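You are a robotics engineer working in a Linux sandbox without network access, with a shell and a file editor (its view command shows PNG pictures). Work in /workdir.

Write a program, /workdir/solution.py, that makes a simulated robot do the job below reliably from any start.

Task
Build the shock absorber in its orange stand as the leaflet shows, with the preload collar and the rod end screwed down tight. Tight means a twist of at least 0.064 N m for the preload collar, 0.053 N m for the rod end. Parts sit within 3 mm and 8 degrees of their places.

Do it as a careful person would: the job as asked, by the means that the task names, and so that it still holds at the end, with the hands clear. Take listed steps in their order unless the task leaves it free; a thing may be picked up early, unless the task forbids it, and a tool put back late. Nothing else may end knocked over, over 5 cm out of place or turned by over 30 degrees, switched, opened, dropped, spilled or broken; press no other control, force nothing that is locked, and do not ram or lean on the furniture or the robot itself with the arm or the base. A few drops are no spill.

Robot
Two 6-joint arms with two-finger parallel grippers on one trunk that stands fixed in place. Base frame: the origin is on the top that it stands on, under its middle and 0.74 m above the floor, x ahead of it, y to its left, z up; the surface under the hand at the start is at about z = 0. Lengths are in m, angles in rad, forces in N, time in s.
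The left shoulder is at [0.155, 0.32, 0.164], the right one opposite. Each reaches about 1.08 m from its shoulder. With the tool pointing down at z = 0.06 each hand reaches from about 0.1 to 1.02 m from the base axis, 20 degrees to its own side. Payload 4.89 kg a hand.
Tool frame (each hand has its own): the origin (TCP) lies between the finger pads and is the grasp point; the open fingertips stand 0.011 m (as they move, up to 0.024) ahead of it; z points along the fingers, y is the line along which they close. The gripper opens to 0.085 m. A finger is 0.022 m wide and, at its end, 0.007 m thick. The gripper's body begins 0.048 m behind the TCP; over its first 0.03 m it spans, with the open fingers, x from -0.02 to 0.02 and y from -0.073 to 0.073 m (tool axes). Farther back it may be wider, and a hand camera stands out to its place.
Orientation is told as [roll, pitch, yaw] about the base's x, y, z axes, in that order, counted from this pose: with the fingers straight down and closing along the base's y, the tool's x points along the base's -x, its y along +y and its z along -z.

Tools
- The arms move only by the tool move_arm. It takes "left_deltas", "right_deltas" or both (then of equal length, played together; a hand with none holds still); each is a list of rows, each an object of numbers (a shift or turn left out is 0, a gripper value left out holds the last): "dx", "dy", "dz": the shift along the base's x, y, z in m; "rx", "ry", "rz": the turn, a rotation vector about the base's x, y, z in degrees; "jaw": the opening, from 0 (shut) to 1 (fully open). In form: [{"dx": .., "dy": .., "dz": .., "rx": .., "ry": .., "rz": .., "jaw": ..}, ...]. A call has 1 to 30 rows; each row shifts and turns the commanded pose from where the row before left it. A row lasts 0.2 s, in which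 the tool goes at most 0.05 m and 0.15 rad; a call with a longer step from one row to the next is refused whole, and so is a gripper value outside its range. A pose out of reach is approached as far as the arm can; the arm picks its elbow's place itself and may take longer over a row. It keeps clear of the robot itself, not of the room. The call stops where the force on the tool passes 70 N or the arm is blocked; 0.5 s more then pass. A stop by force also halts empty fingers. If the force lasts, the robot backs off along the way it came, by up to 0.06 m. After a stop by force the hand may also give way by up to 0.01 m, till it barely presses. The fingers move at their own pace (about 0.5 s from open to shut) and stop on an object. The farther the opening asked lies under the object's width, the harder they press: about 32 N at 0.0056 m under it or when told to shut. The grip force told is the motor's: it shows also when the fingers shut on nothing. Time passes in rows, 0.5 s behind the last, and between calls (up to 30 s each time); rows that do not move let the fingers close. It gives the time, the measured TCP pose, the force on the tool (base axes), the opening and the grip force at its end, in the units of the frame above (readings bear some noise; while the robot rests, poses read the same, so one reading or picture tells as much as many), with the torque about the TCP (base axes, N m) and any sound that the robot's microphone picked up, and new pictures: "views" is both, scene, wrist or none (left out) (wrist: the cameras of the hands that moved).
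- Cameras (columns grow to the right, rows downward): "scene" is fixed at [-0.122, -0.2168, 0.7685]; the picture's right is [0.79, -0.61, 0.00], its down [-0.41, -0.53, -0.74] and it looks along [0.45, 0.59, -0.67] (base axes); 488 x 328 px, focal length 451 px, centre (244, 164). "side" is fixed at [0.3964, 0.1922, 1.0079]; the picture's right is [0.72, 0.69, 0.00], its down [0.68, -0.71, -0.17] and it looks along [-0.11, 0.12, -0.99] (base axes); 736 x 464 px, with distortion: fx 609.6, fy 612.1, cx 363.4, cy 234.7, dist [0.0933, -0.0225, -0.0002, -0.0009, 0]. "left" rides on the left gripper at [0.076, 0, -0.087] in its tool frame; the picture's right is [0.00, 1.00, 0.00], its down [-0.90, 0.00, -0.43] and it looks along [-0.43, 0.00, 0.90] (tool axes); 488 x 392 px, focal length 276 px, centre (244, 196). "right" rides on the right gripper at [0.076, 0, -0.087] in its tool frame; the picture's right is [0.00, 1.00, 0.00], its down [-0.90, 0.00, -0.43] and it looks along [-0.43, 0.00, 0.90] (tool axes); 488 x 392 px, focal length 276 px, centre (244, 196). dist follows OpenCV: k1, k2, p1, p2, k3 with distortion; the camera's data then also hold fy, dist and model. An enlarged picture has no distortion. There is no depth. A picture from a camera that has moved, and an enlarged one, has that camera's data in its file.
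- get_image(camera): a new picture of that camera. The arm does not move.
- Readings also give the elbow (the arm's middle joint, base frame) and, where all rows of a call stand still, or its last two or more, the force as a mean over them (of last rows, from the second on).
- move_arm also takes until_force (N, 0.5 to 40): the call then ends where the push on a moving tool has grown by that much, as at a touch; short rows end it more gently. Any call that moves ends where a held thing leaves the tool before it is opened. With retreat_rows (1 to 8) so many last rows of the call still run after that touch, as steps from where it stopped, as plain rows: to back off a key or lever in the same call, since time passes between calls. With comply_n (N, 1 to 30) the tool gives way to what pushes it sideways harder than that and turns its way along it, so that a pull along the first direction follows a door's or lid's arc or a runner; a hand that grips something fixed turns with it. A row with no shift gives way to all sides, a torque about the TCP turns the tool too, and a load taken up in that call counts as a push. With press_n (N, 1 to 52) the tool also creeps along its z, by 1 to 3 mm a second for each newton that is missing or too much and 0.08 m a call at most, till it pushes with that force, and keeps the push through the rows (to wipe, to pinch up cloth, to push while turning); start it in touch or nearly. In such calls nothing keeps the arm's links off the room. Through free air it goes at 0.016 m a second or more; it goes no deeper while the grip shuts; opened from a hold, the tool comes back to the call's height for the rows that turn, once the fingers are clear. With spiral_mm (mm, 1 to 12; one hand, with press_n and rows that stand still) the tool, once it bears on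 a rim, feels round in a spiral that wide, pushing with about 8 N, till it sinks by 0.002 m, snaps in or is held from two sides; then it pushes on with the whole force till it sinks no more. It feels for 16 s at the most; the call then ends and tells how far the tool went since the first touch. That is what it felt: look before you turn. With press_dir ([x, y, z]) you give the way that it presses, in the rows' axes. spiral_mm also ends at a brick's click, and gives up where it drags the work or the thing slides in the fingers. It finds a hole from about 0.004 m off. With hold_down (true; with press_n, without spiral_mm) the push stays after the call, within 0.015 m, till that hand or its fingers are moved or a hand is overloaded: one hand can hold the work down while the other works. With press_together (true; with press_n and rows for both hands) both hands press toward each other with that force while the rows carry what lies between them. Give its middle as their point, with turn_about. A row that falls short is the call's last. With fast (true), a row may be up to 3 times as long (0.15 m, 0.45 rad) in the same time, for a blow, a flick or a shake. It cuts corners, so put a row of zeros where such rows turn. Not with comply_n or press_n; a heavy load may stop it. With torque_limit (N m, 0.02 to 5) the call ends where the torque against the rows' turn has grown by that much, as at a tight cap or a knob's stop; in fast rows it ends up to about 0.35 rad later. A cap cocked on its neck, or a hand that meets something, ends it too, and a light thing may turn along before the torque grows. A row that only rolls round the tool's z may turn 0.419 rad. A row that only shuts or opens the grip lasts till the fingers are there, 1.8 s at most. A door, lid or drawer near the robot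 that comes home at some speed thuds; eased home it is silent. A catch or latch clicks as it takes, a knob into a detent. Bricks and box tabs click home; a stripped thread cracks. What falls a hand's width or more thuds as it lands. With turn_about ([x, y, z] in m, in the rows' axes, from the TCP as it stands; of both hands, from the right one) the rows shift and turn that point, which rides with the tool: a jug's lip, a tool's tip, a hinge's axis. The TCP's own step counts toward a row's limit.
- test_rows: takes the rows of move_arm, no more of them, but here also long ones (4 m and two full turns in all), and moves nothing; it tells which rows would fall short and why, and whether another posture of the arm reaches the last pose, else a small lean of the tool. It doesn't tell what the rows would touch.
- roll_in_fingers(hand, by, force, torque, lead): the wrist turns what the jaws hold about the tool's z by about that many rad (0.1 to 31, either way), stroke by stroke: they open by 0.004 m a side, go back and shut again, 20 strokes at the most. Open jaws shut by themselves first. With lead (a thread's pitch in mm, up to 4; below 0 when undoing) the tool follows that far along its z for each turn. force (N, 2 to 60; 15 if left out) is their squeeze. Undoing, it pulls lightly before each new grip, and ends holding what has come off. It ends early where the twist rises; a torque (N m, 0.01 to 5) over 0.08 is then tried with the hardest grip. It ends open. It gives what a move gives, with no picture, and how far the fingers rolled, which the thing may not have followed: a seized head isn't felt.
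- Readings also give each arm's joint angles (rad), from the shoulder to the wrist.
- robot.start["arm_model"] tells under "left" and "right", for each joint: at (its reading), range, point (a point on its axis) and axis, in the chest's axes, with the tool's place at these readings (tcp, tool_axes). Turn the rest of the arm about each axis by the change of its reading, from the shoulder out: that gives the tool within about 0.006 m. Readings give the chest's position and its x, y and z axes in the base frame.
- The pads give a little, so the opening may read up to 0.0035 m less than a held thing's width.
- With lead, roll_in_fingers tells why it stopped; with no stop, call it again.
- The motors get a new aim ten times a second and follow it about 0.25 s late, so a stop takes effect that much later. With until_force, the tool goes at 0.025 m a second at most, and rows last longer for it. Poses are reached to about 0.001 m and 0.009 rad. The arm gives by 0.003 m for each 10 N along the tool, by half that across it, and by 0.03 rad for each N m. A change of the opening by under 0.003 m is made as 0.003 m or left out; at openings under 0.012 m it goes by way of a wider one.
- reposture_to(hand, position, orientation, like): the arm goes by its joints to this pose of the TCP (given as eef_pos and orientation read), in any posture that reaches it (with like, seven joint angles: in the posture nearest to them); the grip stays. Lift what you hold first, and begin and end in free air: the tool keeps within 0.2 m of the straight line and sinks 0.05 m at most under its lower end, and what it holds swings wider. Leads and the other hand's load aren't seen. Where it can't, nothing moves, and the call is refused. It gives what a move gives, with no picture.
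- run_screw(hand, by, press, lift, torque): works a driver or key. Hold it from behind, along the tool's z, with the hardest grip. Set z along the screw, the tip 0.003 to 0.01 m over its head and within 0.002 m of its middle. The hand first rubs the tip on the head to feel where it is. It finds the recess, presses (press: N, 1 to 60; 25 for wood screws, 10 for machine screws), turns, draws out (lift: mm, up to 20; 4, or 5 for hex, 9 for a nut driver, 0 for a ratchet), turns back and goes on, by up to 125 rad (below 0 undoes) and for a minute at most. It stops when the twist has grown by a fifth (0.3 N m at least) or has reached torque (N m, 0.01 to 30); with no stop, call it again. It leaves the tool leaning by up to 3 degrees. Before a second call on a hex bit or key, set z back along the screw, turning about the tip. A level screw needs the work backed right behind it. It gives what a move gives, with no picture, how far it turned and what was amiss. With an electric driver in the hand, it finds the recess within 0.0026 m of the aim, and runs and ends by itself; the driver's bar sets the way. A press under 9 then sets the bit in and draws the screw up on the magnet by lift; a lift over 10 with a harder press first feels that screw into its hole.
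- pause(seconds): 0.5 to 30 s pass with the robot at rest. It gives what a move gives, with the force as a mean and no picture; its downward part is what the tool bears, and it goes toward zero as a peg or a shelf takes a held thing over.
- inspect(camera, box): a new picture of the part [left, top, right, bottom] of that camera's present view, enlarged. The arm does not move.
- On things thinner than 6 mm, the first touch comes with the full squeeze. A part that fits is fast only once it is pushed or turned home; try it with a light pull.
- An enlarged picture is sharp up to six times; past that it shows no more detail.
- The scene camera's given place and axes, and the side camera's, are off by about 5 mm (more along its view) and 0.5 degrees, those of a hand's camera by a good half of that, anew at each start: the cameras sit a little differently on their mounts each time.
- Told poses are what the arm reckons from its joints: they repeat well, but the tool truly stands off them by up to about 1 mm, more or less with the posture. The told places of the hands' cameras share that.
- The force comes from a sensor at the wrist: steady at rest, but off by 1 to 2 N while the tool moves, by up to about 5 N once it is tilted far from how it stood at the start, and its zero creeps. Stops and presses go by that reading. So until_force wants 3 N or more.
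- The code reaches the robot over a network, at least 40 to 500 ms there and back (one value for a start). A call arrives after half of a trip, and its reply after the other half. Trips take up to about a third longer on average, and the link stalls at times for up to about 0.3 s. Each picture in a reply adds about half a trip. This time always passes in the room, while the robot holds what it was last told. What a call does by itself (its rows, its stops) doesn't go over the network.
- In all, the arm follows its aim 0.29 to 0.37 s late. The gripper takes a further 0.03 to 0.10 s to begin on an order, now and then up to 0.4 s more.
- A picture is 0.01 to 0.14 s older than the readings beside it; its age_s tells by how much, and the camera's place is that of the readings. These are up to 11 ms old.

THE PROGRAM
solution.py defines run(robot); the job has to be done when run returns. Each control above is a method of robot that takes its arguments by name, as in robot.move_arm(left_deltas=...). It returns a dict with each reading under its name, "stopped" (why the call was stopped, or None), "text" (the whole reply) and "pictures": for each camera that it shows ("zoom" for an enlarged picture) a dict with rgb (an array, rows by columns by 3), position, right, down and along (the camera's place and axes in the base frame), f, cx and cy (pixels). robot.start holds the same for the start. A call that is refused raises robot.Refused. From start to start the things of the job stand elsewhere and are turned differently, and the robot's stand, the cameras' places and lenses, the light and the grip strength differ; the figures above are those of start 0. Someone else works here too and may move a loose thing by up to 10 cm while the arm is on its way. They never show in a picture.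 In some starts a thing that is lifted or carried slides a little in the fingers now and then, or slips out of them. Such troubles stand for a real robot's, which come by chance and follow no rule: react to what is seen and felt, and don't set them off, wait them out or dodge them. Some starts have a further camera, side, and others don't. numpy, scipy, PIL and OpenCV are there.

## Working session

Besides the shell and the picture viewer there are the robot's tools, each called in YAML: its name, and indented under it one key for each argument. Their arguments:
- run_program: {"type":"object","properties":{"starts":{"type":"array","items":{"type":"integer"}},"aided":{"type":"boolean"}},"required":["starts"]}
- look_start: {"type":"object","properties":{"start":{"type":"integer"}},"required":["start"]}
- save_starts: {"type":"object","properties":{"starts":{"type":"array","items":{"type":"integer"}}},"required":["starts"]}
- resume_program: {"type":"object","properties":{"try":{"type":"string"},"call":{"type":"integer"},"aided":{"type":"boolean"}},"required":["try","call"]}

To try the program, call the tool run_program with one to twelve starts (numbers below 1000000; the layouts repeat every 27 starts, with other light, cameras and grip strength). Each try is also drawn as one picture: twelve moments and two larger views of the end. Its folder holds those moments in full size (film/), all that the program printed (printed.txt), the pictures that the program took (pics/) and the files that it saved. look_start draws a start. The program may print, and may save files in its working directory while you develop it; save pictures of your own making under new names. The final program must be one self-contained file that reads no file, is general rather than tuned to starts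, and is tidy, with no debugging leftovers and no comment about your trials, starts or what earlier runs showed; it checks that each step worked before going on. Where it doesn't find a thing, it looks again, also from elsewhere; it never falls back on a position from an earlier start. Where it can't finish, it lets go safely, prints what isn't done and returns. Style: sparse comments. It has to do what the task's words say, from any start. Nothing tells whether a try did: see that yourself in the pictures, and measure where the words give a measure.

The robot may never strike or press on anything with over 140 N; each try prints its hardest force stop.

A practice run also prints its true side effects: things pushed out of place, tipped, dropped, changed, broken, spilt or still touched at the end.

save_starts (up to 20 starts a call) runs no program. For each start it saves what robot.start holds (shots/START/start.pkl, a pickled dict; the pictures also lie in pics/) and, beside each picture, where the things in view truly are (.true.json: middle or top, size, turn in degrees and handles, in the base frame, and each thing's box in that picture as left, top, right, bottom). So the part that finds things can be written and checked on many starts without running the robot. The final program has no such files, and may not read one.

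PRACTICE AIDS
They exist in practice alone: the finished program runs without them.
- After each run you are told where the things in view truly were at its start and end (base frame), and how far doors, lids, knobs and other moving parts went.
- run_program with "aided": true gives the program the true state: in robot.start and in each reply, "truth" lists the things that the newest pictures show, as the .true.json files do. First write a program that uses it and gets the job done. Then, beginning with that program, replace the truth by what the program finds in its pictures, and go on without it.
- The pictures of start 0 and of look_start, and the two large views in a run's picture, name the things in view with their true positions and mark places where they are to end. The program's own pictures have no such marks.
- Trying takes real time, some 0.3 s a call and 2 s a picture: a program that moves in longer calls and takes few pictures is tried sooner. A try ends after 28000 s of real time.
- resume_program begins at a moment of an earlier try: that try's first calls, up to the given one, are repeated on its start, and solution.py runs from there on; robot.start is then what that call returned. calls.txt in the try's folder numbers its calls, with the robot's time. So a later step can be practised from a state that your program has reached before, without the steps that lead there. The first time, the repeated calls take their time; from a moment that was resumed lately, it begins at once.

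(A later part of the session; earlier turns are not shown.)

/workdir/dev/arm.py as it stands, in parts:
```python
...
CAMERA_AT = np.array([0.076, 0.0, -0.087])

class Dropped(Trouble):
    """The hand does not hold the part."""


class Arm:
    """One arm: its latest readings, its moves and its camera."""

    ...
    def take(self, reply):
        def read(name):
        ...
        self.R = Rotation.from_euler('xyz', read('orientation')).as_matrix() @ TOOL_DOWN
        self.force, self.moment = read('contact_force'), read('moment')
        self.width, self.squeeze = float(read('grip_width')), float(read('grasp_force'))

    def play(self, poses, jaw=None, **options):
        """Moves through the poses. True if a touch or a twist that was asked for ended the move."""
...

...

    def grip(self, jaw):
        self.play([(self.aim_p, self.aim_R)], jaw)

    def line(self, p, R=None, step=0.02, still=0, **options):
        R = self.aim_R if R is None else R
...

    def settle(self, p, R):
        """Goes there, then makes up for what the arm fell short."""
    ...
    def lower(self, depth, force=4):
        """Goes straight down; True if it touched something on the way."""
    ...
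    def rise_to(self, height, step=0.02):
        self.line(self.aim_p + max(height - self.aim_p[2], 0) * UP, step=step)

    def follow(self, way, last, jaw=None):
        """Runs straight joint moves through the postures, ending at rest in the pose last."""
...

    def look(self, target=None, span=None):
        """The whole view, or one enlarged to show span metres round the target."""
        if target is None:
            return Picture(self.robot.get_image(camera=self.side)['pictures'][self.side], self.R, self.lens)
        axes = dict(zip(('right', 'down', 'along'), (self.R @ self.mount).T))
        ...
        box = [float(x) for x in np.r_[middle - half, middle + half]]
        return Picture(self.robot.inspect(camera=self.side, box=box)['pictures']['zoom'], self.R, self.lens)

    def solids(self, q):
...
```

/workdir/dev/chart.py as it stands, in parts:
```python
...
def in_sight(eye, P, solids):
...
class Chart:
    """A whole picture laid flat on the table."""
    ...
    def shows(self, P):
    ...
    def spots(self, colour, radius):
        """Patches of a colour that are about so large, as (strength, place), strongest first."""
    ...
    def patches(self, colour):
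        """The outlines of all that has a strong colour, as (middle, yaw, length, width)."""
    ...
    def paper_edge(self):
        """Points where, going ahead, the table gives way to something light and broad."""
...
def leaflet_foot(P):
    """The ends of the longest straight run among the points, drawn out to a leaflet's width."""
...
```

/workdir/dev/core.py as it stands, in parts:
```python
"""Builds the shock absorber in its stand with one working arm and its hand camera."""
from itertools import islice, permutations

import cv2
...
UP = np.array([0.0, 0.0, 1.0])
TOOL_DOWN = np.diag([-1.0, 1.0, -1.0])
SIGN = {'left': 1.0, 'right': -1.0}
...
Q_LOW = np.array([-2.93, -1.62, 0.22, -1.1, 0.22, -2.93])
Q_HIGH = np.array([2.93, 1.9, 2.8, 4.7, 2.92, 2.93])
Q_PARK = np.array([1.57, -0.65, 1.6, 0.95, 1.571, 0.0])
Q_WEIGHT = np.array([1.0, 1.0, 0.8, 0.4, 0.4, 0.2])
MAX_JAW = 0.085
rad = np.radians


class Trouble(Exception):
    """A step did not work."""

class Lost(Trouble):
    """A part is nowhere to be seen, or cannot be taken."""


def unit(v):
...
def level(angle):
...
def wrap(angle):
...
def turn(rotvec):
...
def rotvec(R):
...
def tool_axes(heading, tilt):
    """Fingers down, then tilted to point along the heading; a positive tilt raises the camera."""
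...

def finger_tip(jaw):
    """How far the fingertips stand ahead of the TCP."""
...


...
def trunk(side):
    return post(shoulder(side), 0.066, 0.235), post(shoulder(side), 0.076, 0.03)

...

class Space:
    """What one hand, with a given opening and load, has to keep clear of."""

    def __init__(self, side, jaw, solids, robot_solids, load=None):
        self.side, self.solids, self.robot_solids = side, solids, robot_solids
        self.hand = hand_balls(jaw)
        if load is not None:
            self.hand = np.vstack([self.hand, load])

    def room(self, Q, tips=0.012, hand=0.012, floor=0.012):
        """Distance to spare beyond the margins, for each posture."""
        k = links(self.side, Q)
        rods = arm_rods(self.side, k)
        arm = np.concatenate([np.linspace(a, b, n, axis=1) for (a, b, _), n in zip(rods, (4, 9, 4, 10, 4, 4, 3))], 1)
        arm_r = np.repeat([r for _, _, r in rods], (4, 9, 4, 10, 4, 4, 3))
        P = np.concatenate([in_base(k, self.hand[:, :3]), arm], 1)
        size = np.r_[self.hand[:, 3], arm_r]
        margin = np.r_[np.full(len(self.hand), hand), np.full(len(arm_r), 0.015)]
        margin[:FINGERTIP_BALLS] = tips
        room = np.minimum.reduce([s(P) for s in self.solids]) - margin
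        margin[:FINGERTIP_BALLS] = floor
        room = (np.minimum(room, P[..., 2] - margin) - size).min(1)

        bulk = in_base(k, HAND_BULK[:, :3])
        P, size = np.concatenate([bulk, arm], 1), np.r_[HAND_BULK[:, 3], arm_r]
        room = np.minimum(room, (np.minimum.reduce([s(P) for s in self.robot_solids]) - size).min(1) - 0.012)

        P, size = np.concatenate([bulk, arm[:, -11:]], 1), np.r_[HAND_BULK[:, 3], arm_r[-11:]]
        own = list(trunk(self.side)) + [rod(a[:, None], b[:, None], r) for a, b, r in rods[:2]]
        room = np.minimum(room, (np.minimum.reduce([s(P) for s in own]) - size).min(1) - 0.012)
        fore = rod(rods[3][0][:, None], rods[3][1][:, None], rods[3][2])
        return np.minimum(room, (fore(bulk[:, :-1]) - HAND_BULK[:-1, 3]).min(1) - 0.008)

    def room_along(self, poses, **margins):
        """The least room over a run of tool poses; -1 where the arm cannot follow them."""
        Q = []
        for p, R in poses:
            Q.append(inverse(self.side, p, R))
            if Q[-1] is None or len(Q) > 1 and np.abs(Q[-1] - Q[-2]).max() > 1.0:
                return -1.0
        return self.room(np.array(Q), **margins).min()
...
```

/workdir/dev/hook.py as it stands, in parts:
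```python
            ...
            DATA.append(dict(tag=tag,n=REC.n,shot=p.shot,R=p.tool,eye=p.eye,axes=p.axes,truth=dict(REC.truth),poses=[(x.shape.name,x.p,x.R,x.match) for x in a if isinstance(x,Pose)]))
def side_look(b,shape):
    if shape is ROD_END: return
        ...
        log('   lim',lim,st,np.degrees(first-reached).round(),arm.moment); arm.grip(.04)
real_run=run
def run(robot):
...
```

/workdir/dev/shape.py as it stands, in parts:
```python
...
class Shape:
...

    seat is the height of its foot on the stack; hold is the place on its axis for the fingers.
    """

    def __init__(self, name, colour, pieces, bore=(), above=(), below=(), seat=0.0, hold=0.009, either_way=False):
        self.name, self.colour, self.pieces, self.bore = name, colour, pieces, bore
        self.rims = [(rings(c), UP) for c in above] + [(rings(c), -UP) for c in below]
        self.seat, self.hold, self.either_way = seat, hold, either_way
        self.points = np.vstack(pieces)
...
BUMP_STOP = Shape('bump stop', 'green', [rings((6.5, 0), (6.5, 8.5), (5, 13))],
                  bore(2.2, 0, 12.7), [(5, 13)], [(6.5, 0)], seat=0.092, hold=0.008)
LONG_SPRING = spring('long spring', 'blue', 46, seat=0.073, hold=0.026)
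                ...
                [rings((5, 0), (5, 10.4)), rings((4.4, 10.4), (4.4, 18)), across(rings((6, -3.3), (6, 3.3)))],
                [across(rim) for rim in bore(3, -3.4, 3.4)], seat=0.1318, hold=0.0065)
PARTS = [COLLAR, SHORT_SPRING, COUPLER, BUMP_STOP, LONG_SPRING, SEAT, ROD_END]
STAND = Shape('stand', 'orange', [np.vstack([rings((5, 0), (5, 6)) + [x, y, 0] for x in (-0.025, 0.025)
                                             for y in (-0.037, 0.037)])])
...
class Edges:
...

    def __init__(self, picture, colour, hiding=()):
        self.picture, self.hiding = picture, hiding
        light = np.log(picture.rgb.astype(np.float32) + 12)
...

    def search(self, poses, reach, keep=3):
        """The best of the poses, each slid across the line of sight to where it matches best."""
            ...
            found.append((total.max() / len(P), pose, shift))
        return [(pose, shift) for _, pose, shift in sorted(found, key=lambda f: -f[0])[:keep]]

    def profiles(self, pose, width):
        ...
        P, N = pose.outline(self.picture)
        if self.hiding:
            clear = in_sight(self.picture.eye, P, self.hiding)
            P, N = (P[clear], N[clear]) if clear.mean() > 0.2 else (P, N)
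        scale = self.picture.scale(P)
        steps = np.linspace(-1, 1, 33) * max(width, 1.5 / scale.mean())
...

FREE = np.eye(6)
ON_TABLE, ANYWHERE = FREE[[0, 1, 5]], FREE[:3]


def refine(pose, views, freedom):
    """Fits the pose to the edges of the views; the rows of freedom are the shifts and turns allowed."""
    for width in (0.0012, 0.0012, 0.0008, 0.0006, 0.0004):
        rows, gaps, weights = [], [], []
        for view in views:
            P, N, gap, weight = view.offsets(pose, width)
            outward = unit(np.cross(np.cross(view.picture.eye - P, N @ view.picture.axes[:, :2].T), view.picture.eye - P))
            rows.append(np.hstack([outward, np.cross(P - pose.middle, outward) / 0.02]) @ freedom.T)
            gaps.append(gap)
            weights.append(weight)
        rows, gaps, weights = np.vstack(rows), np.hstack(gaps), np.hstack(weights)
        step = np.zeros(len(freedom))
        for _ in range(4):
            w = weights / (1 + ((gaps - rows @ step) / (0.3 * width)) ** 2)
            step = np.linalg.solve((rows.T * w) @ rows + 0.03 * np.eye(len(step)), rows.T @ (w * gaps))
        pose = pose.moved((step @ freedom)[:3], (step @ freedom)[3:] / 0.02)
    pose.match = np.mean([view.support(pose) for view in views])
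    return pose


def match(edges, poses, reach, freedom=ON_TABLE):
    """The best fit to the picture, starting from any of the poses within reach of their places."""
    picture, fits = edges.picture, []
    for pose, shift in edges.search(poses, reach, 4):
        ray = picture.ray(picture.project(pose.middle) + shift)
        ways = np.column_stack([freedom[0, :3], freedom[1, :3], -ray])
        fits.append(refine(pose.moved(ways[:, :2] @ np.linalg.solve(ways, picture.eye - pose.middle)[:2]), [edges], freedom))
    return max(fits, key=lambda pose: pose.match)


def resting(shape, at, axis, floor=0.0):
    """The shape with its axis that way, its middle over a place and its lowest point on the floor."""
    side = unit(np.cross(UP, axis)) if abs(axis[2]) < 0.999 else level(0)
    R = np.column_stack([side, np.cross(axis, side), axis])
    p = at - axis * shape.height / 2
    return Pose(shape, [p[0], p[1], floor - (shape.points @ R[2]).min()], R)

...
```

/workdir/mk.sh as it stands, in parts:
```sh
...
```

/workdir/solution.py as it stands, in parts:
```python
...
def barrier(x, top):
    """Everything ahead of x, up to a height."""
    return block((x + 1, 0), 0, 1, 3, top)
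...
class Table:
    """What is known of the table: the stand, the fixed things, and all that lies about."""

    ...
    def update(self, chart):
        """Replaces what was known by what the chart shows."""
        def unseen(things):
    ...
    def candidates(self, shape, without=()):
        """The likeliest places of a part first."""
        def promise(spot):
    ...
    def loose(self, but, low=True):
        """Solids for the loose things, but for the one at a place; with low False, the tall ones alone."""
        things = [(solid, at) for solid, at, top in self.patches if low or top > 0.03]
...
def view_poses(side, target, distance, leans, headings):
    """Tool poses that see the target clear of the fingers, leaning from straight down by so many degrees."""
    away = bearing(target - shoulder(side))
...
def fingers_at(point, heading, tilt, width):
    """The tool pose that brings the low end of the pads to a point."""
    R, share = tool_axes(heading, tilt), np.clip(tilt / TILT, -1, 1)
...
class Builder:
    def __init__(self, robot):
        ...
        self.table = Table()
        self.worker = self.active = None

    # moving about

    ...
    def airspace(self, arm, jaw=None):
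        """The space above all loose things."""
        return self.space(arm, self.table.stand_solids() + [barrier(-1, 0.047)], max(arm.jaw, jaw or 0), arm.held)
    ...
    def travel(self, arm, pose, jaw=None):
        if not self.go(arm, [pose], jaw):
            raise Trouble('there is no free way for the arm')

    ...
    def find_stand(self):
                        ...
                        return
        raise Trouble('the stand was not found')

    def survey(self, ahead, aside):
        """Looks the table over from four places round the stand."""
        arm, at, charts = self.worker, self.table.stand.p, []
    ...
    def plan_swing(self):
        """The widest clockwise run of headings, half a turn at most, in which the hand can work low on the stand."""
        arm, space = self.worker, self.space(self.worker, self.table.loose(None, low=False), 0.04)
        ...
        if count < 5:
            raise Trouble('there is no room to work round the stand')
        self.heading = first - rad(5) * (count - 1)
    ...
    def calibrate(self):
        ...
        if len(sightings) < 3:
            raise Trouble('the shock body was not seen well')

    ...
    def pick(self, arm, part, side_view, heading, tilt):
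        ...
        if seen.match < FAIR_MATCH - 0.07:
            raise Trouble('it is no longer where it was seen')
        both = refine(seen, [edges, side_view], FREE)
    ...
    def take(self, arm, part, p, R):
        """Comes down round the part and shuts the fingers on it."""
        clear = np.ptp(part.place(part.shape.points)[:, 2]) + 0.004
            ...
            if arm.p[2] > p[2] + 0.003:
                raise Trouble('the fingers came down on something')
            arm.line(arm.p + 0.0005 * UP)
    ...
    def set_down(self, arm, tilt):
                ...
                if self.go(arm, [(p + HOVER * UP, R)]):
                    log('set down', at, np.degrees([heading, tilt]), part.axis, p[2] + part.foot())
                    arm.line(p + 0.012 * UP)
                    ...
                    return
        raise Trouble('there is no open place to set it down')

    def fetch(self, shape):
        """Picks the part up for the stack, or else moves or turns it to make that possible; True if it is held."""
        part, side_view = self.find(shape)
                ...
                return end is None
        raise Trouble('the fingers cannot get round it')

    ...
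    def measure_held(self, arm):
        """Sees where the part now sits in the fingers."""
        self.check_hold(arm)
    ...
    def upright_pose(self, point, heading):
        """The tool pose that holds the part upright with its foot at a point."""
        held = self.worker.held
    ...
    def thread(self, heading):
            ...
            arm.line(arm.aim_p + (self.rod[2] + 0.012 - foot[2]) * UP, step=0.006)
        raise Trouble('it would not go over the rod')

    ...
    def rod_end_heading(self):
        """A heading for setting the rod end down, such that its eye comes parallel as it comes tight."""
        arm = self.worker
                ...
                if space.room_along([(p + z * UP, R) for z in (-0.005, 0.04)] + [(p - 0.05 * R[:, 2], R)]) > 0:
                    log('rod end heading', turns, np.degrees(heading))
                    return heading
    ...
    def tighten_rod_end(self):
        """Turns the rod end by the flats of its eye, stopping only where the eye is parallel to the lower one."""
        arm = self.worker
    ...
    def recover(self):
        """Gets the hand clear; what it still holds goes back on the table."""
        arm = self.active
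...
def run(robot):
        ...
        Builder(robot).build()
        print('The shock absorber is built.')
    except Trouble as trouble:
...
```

View /workdir/m.png

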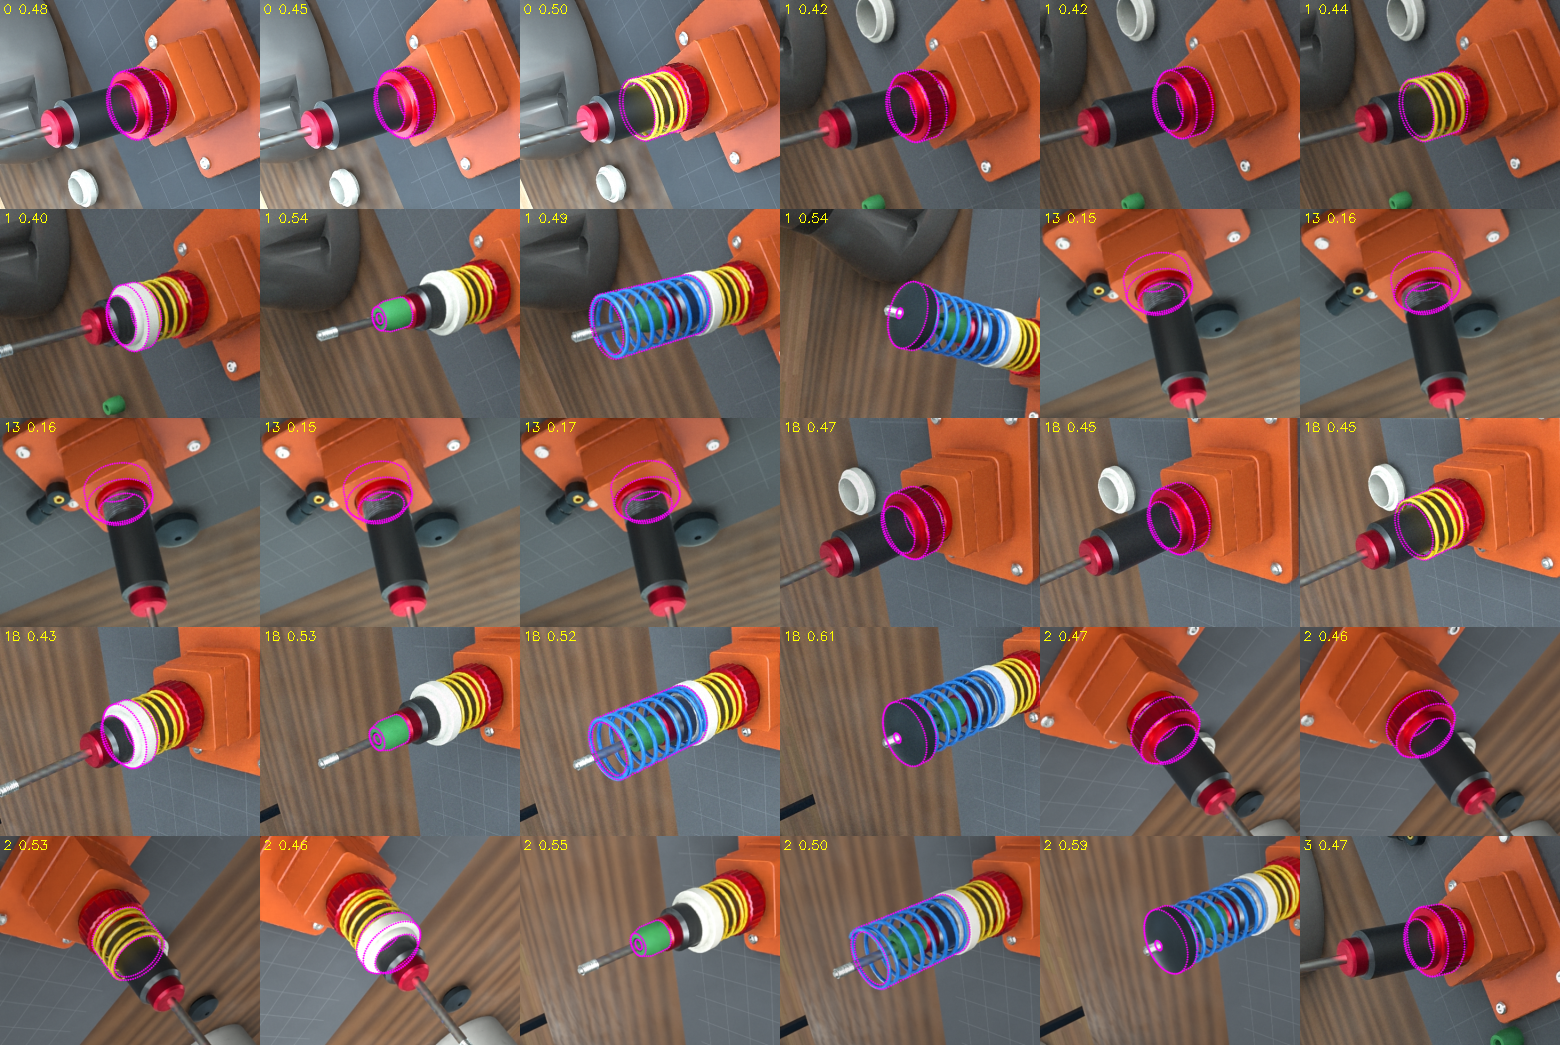

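```bash
cd /workdir; cat > t8.py <<'E'
from t5 import *
D=list(items('029_*','held','bump'))+list(items('028_*','held','bump'))
for top,r,b in ((5,6.5,2.2),(4.7,6.5,2.2),(4.5,6.5,2.2),(4.7,6.3,2.2),(4.5,6.3,2.1),(4.7,6.2,2.0)):
    S=Shape('bump stop','green',[rings((r,0),(r,8.5),(top,13))],bore(b,0,12.7),[(top,13)],[(r,0)],seat=.092)
    out=[];ims=[]
    for d in D:
        P=pic(d); p0=pose(d); p0=Pose(S,p0.p,p0.R); e=Edges(P,'green')
        shifts,spins=np.split(np.kron(np.eye(2),P.axes.T),2)
        t=np.array(d['truth']['bump stop']['centre']); p0=p0.moved((t-p0.middle)*[0,0,1])
        s=match(e,[p0],.008,np.vstack([shifts,spins[:2]]))
        out.append('%.1f/%.2f'%((s.middle-t)[2]*1000,s.match)); ims.append(cv2.resize(draw(P,s)[100:300,144:344],None,fx=2,fy=2))
    print(top,r,b,out)
    if top==5: sheet(ims,5,.8)
E
python3 t8.py
```

```text
5 6.5 2.2 ['-5.7/0.52', '-0.7/0.71', '-5.1/0.59', '-6.4/0.60', '-3.3/0.49', '-4.3/0.48', '-7.0/0.60', '-0.3/0.73', '0.0/0.74', '1.2/0.77', '-0.6/0.76', '0.1/0.74', '0.3/0.74']
4.7 6.5 2.2 ['-4.3/0.58', '0.1/0.67', '-6.5/0.59', '-5.7/0.62', '-2.4/0.48', '-2.8/0.48', '-5.5/0.60', '0.8/0.66', '0.8/0.68', '2.7/0.71', '-0.4/0.68', '0.4/0.67', '0.6/0.67']
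4.5 6.5 2.2 ['-2.2/0.56', '0.9/0.64', '-4.9/0.58', '-4.2/0.62', '-6.7/0.51', '-5.4/0.48', '-4.1/0.60', '-0.2/0.62', '-0.8/0.63', '2.2/0.64', '-2.0/0.63', '-0.7/0.63', '-0.3/0.63']
4.7 6.3 2.2 ['-4.9/0.58', '3.8/0.70', '-4.8/0.59', '-4.1/0.61', '0.6/0.48', '-0.7/0.47', '-4.7/0.60', '4.0/0.73', '4.2/0.73', '6.2/0.76', '3.7/0.74', '4.2/0.72', '4.4/0.72']
4.5 6.3 2.1 ['-0.2/0.57', '4.6/0.66', '-1.7/0.60', '-1.1/0.62', '-4.1/0.51', '-3.0/0.48', '-1.0/0.61', '4.4/0.65', '4.0/0.66', '6.7/0.69', '3.0/0.67', '3.6/0.65', '4.3/0.66']
4.7 6.2 2.0 ['-3.4/0.57', '5.9/0.68', '0.9/0.58', '-0.6/0.60', '1.5/0.49', '0.5/0.51', '0.1/0.62', '6.4/0.70', '6.8/0.70', '8.1/0.75', '5.8/0.71', '5.8/0.70', '6.5/0.70']
```

View /workdir/m.png

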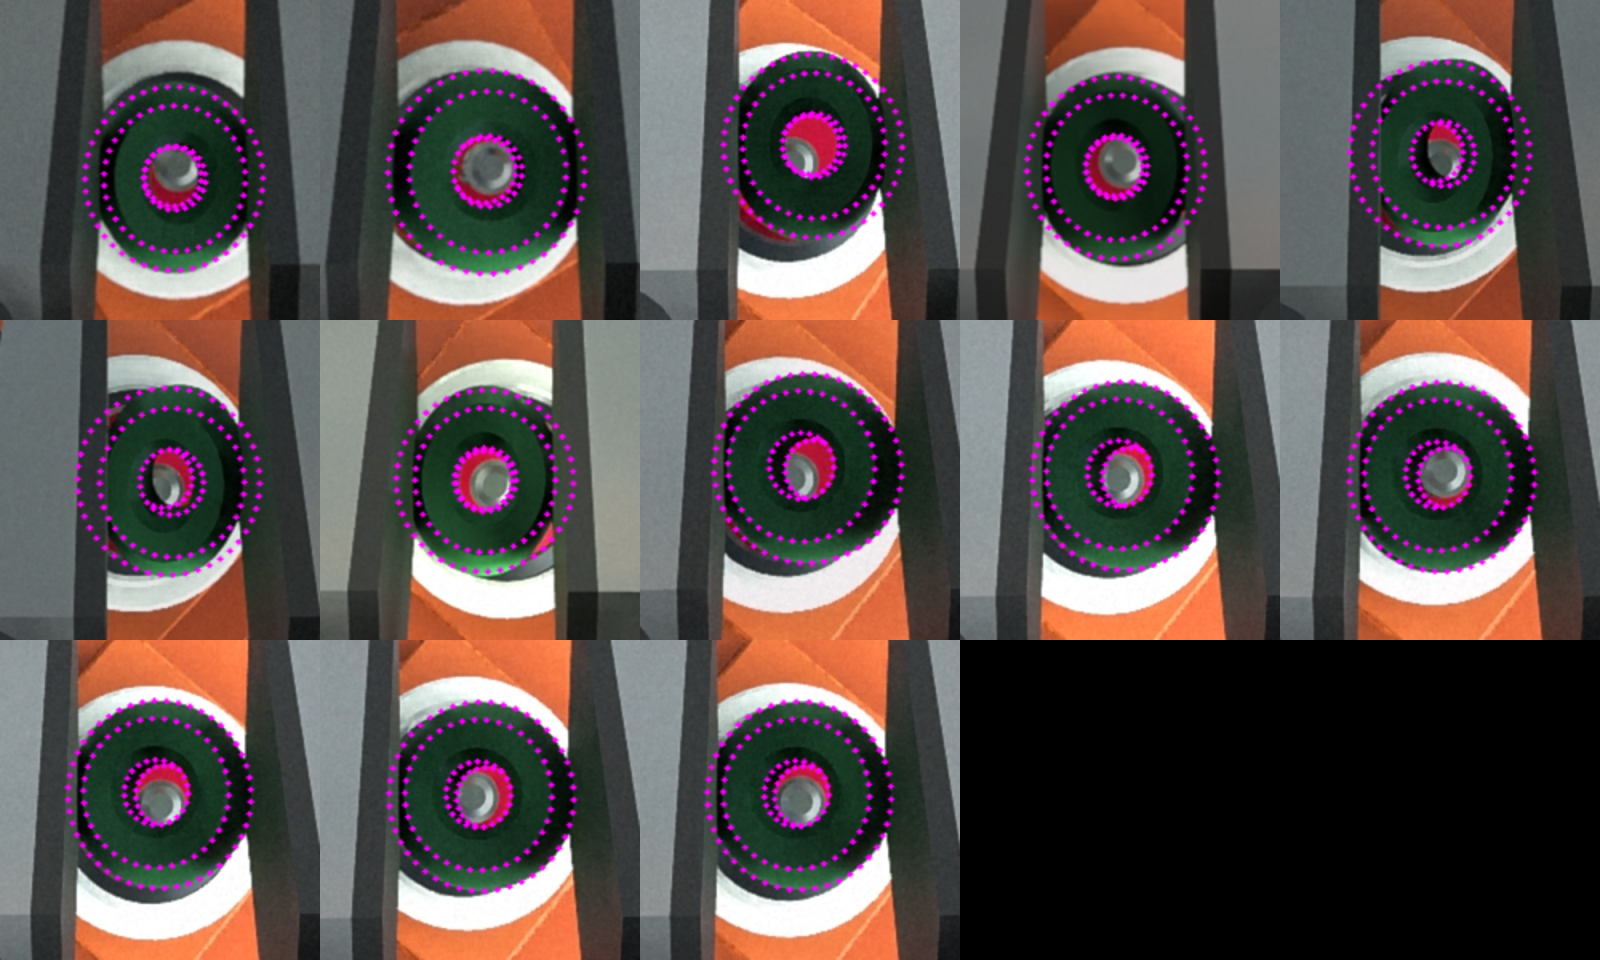

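```bash
cd /workdir; for f in runs/028_*/log.txt runs/029_start{1,2,3,4,18}/log.txt; do echo $f; awk '/hover <bump/{f=1} /stack <bump/{f=0} f' $f | grep -E "grip|lowered|held" | cut -c1-150; done; grep -n "arm.grip" runs/028_start1/solution.py
```

```text
runs/028_start1/log.txt
runs/028_start18/log.txt
162   365 grip 0.0133 22.0 [0.0002 0.0001 0.0004]
166     0 held <bump stop [ 300.3 -130.   154.7] ax [-0. -0.  1.] m 0.62 err [ 0.3 -1.   0.7] tilt 7>  <bump stop [ 300.6 -130.5  153.3] ax [-0. -0.  
169   375 lowered True [-0.0003  0.0004  0.1264] 0.092 [ 0.2 -0.8 -0.4]
172     0 held <bump stop [ 300.2 -130.   153.5] ax [ 0. -0.  1.] m 0.63 err [ 0.2 -0.   0.5] tilt 6>  <bump stop [ 300.1 -130.2  153.7] ax [ 0. -0.  
175   383 lowered True [-0.0001 -0.0002  0.125 ] 0.092 [ 0.5 -0.8  0. ]
178     0 held <bump stop [ 300.6 -131.2  154.7] ax [0.01 0.   1.  ] m 0.71 err [ 0.6 -0.2  1.7] tilt 5>  <bump stop [ 300.3 -131.2  154.2] ax [0.01 0
181   392 lowered True [-0.0005  0.0001  0.1218] 0.092 [-0.2 -0.3  0.1]
184     0 held <bump stop [ 299.7 -130.1  152.6] ax [ 0. -0.  1.] m 0.67 err [ 0.7 -0.1 -0.4] tilt 5>  <bump stop [ 299.9 -130.2  153.8] ax [ 0. -0.  
187   400 lowered True [ 0.0002 -0.0012  0.1219] 0.092 [-0.3 -0.6 -0.7]
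190     0 held <bump stop [ 301.  -130.3  154.3] ax [ 0. -0.  1.] m 0.69 err [-0.  -0.3  0.3] tilt 5>  <bump stop [ 300.8 -130.3  153.8] ax [ 0. -0.  
193   409 lowered True [-0.0005 -0.0005  0.1183] 0.092 [-0.3 -0.3 -0.2]
196     0 held <bump stop [ 299.9 -130.9  153.5] ax [-0.  0.  1.] m 0.67 err [ 0.9 -0.9  0.5] tilt 5>  <bump stop [ 299.9 -130.7  153.6] ax [-0.  0.  
199   417 lowered True [0.0013 0.0007 0.136 ] 0.092 [-0.1  0.  -0.3]
runs/029_start1/log.txt
202   522 grip 0.0113 20.2 [-0.0004  0.0002  0.0005]
206   528 held <bump stop [250.1 270.2 144.6] ax [0.02 0.04 1.  ] m 0.59 err [ -0.9   1.2 -10.4] tilt 3>  <bump stop [249.3 270.  153.5] ax [ 0. -0.  
209   539 lowered False [-0.0001  0.0005  0.0839] 0.092 [ 0.6  0.9 -0.7]
212   544 held <bump stop [248.7 269.3 163.2] ax [-0.01 -0.01  1.  ] m 0.71 err [-0.3  0.3 -0.8] tilt 0>  <bump stop [248.9 269.8 153.2] ax [0. 0. 1.]
215   555 lowered True [0.0004 0.0009 0.0918] 0.092 [0.6 0.7 0.1]
runs/029_start2/log.txt
168   395 grip 0.0109 23.0 [0.0006 0.0002 0.0007]
172   400 held <bump stop [ 299.5 -132.   148.6] ax [0.02 0.   1.  ] m 0.61 err [-0.5 -1.  -6.4] tilt 0>  <bump stop [ 299.6 -130.5  153.9] ax [-0. -0
175   405 lowered True [0.0005 0.0007 0.1272] 0.092 [-1.  -0.3  1.3]
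runs/029_start3/log.txt
180   375 grip 0.0133 37.0 [ 0.001  -0.0009  0.0005]
196   399 grip 0.0109 36.8 [0.0005 0.0004 0.0011]
200   405 held <bump stop [299.6 269.9 150.7] ax [0.02 0.   1.  ] m 0.50 err [ 0.6 -1.1 -3.3] tilt 10>  <bump stop [300.3 269.8 153.4] ax [-0.   -0.01
203   410 lowered True [0.001  0.0001 0.1325] 0.092 [ 0.9 -0.9  2.1]
206   412 held <bump stop [299.8 270.2 151.5] ax [0.02 0.   1.  ] m 0.49 err [ 0.8 -0.8 -5.5] tilt 8>  <bump stop [299.9 270.  153.3] ax [0. 0. 1.] m 
209   418 lowered True [ 0.0002 -0.0005  0.1216] 0.092 [ 0.8 -1.   1.8]
runs/029_start4/log.txt
181   408 grip 0.0105 26.4 [0.0005 0.0002 0.0004]
185   417 held <bump stop [298.3 -29.9 147.7] ax [0.02 0.02 1.  ] m 0.60 err [-0.7  0.1 -7.3] tilt 1>  <bump stop [299.  -30.  153.8] ax [ 0. -0.  1.]
188   427 lowered True [-0.0005 -0.0001  0.0852] 0.092 [-0.1 -0.6  0.9]
runs/029_start18/log.txt
164   376 grip 0.0107 21.6 [-0.0004 -0.0002  0.0002]
168   382 held <bump stop [ 300.8 -128.8  149.6] ax [ 0.01 -0.01  1.  ] m 0.60 err [ 0.8  0.2 -5.4] tilt 2>  <bump stop [ 300.4 -130.2  153.9] ax [0.0
171   391 lowered True [-0.0002  0.      0.0869] 0.092 [-0.1  0.2  1.2]
1088:        arm.grip(max(shape.width - 0.008, 0) if shape.width > 0.02 else 0)
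1141:        arm.grip(width + 0.01)
1171:            arm.grip(COLLAR.width - 0.008)
1178:            arm.grip(0.04)
1221:            arm.grip(0)
1227:            arm.grip(0.022)
1241:            arm.grip(min(arm.width + 0.012, MAX_JAW))
```

```bash
cd /workdir; mkdir -p old; cp -r dev old/dev_ctx4; python3 - <<'E'
import re
def sub(f,a,b):
    s=open(f).read(); assert s.count(a)==1,(f,a,s.count(a)); open(f,'w').write(s.replace(a,b))
# ---- core
f='dev/core.py'
sub(f,"from itertools import islice, permutations\n","from collections import namedtuple\nfrom itertools import chain, islice, permutations, product\n")
sub(f,'''class Lost(Trouble):
    """A part is nowhere to be seen, or cannot be taken."""
''','''class Lost(Trouble):
    """A part is nowhere to be seen."""
''')
sub(f,'''def finger_tip(jaw):''','''def poses_along(side, way):
    """Tool poses, a row apart, along straight joint moves through the postures."""
    poses = []
    for a, b in zip(way, way[1:]):
        k = links(side, np.linspace(a, b, 41))
        shift = np.linalg.norm(np.diff(k['tcp'], axis=0), axis=1).max()
        spin = np.linalg.norm(rotvec(k['R'][1:] @ k['R'][:-1].transpose(0, 2, 1)), axis=1).max()
        k = links(side, np.linspace(a, b, int(40 * max(shift / 0.04, spin / 0.125)) + 2)[1:])
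        poses += zip(k['tcp'], k['R'])
    return poses


def effort(a, b):
    return np.abs((b - a) * Q_WEIGHT).sum()


def finger_tip(jaw):''')
s=open(f).read(); i=s.index('class Space:')
s=s[:i]+'''class Space:
    """What one hand, with a given opening and load, has to keep clear of."""

    def __init__(self, side, jaw, solids, robot_solids, load=None):
        self.side, self.solids, self.robot_solids = side, solids, robot_solids
        self.hand = hand_balls(jaw)
        if load is not None:
            self.hand = np.vstack([self.hand, load])

    def room(self, Q, close=False):
        """Distance to spare beyond the margins, for each posture; close is for slow moves that feel their way."""
        k = links(self.side, Q)
        rods, counts = arm_rods(self.side, k), (4, 9, 4, 10, 4, 4, 3)
        arm = np.concatenate([np.linspace(a, b, n, axis=1) for (a, b, _), n in zip(rods, counts)], 1)
        arm_size = np.repeat([r for _, _, r in rods], counts)

        def gap(solids, P, size):
            return (np.minimum.reduce([s(P) for s in solids]) - size).min(1)

        P = np.concatenate([in_base(k, self.hand[:, :3]), arm], 1)
        size = np.r_[self.hand[:, 3] + (0.005 if close else 0.012), arm_size + 0.015]
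        if close:
            size[:FINGERTIP_BALLS] -= 0.003
        first = FINGERTIP_BALLS if close else 0
        rooms = [gap(self.solids + self.robot_solids, P, size), (P[..., 2] - size)[:, first:].min(1)]

        bulk = in_base(k, HAND_BULK[:, :3])
        P, size = np.concatenate([bulk, arm[:, -11:]], 1), np.r_[HAND_BULK[:, 3], arm_size[-11:]] + 0.012
        own = [rod(a[:, None], b[:, None], r) for a, b, r in rods]
        rooms += [gap(trunk(self.side) + own[:2] + ([] if close else self.robot_solids), P, size),
                  gap(own[3:4], bulk[:, :-1], HAND_BULK[:-1, 3] + 0.008)]
        return np.minimum.reduce(rooms)

    def room_along(self, poses, close=False):
        """The least room over a run of tool poses; -1 where the arm cannot follow them."""
        Q = []
        for p, R in poses:
            Q.append(inverse(self.side, p, R))
            if Q[-1] is None or len(Q) > 1 and np.abs(Q[-1] - Q[-2]).max() > 1.0:
                return -1.0
        return self.room(np.array(Q), close).min()

    def passes(self, a, b, ends):
        """Whether a straight joint move is free; right over the ends, it may be as cramped as they are."""
        Q = np.linspace(a, b, int(effort(a, b) / 0.02) + 2)
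        k = links(self.side, Q)
        head = ((k['wrist'] + 0.1 * k['neck'] - shoulder(self.side)) * k['out']).sum(1)
        if np.abs(head).min() < 0.07 or head.min() * head.max() < 0:
            return False
        least = np.minimum.reduce([min(room - 0.001, 0) * (np.linalg.norm((k['tcp'] - p)[:, :2], axis=1) < 0.04)
                                   for p, room in ends])
        return all(self.room(Q[::5]) > least[::5]) and all(self.room(Q) > least)

    def path(self, a, b, tries=250):
        """Postures from a to b with straight, free joint moves between them, or None."""
        poses = [forward(self.side, q) for q in (a, b)]
        ends = [(p, room) for (p, _), room in zip(poses, self.room(np.array([a, b])))]
        if self.passes(a, b, ends):
            return [a, b]
        for height in (0.1, 0.16, 0.22, 0.3, 0.4):
            way = [inverse(self.side, np.r_[p[:2], max(p[2], height)], R) for p, R in poses]
            way = [a] + [q for q in way if q is not None] + [b]
            if all(self.passes(u, v, ends) for u, v in zip(way, way[1:])):
                return self.shorten(way, ends)
        trees = [[[q]] for q in (a, b)]
        for tree, (p, R), height in ((t, pose, h) for t, pose in zip(trees, poses) for h in (0.05, 0.12, 0.2)):
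            q = inverse(self.side, p + height * UP, R)
            if q is not None and self.passes(tree[-1][-1], q, ends):
                tree.append(tree[-1] + [q])
        for n in range(tries):
            mine, other = trees[n % 2], trees[1 - n % 2]
            aim = np.clip(a + (b - a) * RANDOM.random() + RANDOM.normal(0, 0.5, 6), Q_LOW, Q_HIGH)
            way = min(mine, key=lambda w: effort(w[-1], aim))
            aim = way[-1] + (aim - way[-1]) * min(1, RANDOM.uniform(0.2, 1.0) / effort(way[-1], aim))
            if not self.passes(way[-1], aim, ends):
                continue
            mine.append(way + [aim])
            rest = min(other, key=lambda w: effort(w[-1], aim))
            if self.passes(aim, rest[-1], ends):
                way = mine[-1] + rest[::-1]
                return self.shorten(way[::-1] if n % 2 else way, ends)
        return None

    def shorten(self, way, ends):
        out, i = [way[0]], 0
        while i < len(way) - 1:
            i = next(j for j in range(len(way) - 1, i, -1) if j == i + 1 or self.passes(way[i], way[j], ends))
            out.append(way[i])
        return out
'''
open(f,'w').write(s)
sub(f,"    return post(shoulder(side), 0.066, 0.235), post(shoulder(side), 0.076, 0.03)","    return [post(shoulder(side), 0.066, 0.235), post(shoulder(side), 0.076, 0.03)]")
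sub(f,"MAX_JAW = 0.085\n","MAX_JAW = 0.085\nRANDOM = np.random.default_rng(0)\n")
# ---- arm
f='dev/arm.py'
s=open(f).read()
a=s.index('class Dropped'); b=s.index('class Arm:'); s=s[:a]+s[b:]
a=s.index('    def play('); b=s.index('    def grip(')
s=s[:a]+'''    def ask(self, control, **arguments):
        try:
            return getattr(self.robot, control)(**arguments)
        except self.robot.Refused as refusal:
            raise Trouble(f'{control} was refused: {refusal}') from refusal

    def rows(self, poses):
        """The rows that lead through the poses, and the pose that they end in."""
        rows, at, axes = [], self.aim_p, self.aim_R
        for p, R in poses:
            shift, spin = np.round(p - at, 4), np.round(np.degrees(rotvec(R @ axes.T)), 2)
            rows.append(dict(zip(('dx', 'dy', 'dz', 'rx', 'ry', 'rz'), map(float, np.r_[shift, spin]))))
            at, axes = at + shift, turn(rad(spin)) @ axes
        return rows, at, axes

    def can_follow(self, poses):
        """Whether the robot itself takes this run of poses."""
        rows = self.rows(poses[::-(len(poses) // 30 + 1)][::-1])[0]
        text = self.ask('test_rows', **{self.side + '_deltas': rows})['text']
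        log('ORACLE', text[:200]) if 'fall short' in text else None
        return 'fall short' not in text

    def play(self, poses, jaw=None, **options):
        """Moves through the poses, setting the jaw in the first row; True if a touch or twist ended the move."""
        for first in range(0, len(poses), 30):
            rows, p, R = self.rows(poses[first:first + 30])
            if jaw is not None:
                self.jaw, rows[0]['jaw'] = jaw, float(np.clip(jaw / MAX_JAW, 0, 1))
            reply = self.ask('move_arm', **{self.side + '_deltas': rows}, **options)
            self.take(reply)
            why = reply['stopped'] or 'out of reach' in reply['text'] and 'out of reach'
            self.aim_p, self.aim_R = (self.p, self.R) if why else (p, R)
            if why and 'left the tool' in why:
                self.held = None
                raise Trouble('it slipped out of the fingers')
            if reply['stopped'] and options:
                return True
            if why:
                raise Trouble(f'the {self.side} arm was stopped: {why}')
        return False

    def reposture(self, q):
        p, R = forward(self.side, q)
        self.take(self.ask('reposture_to', hand=self.side, position=p.tolist(), like=np.insert(q, 2, 0).tolist(),
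                           orientation=Rotation.from_matrix(R @ TOOL_DOWN).as_euler('xyz').tolist()))
        self.aim_p, self.aim_R = self.p, self.R

    def weigh(self):
        """The downward pull on the resting hand."""
        self.take(self.ask('pause', seconds=1))
        return -self.force[2]

'''+s[b:]
a=s.index('    def follow('); b=s.index('    def look('); s=s[:a]+s[b:]
s=s.replace("list(trunk(self.side))","trunk(self.side)")
s=s.replace("self.robot.get_image(camera=self.side)","self.ask('get_image', camera=self.side)").replace("self.robot.inspect(camera=self.side, box=box)","self.ask('inspect', camera=self.side, box=box)")
s=s.replace('''        self.force, self.moment = read('contact_force'), read('moment')''','''        self.force, self.moment = read('contact_force'), read('moment')''')
s=s.replace('''        self.line(self.aim_p + max(height - self.aim_p[2], 0) * UP, step=step)''','''        if height > self.aim_p[2]:
            self.line(np.r_[self.aim_p[:2], height], step=step)''')
open(f,'w').write(s)
# ---- shape
f='dev/shape.py'
sub(f,'''    seat is the height of its foot on the stack; hold is the place on its axis for the fingers.
    """

    def __init__(self, name, colour, pieces, bore=(), above=(), below=(), seat=0.0, hold=0.009, either_way=False):''','''    seat is the height of its foot on the stack, hold the place on its axis for the fingers, jaw the opening to ask for.
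    """

    def __init__(self, name, colour, pieces, bore=(), above=(), below=(), seat=0.0, hold=0.009, jaw=0.0,
                 either_way=False):''')
sub(f,"self.seat, self.hold, self.either_way = seat, hold, either_way","self.seat, self.hold, self.jaw, self.either_way = seat, hold, jaw, either_way")
sub(f,"seat=0.092, hold=0.008)","seat=0.092, hold=0.008, jaw=0.012)")
sub(f,"seat=0.1318, hold=0.0065)","seat=0.1318, hold=0.0085)")
sub(f,'''    def __init__(self, picture, colour, hiding=()):
        self.picture, self.hiding = picture, hiding''','''    def __init__(self, picture, colour):
        self.picture = picture''')
sub(f,'''        if self.hiding:
            clear = in_sight(self.picture.eye, P, self.hiding)
            P, N = (P[clear], N[clear]) if clear.mean() > 0.2 else (P, N)
''','')
s=open(f).read(); i=s.index('FREE = np.eye(6)')
s=s[:i]+'''FREE = np.eye(6)
ON_TABLE, TIPPING = FREE[[0, 1, 5]], FREE[[0, 1, 3, 4, 5]]


def refine(pose, edges, freedom):
    """Fits the pose to the edges; the rows of freedom are the shifts and turns allowed."""
    picture = edges.picture
    for width in (0.0012, 0.0012, 0.0008, 0.0006, 0.0004):
        P, N, gaps, weights = edges.offsets(pose, width)
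        outward = unit(np.cross(np.cross(picture.eye - P, N @ picture.axes[:, :2].T), picture.eye - P))
        rows = np.hstack([outward, np.cross(P - pose.middle, outward) / 0.02]) @ freedom.T
        step = np.zeros(len(freedom))
        for _ in range(4):
            w = weights / (1 + ((gaps - rows @ step) / (0.3 * width)) ** 2)
            step = np.linalg.solve((rows.T * w) @ rows + 0.03 * np.eye(len(step)), rows.T @ (w * gaps))
        pose = pose.moved((step @ freedom)[:3], (step @ freedom)[3:] / 0.02)
    pose.match = edges.support(pose)
    return pose


def match(edges, poses, reach, freedom=ON_TABLE):
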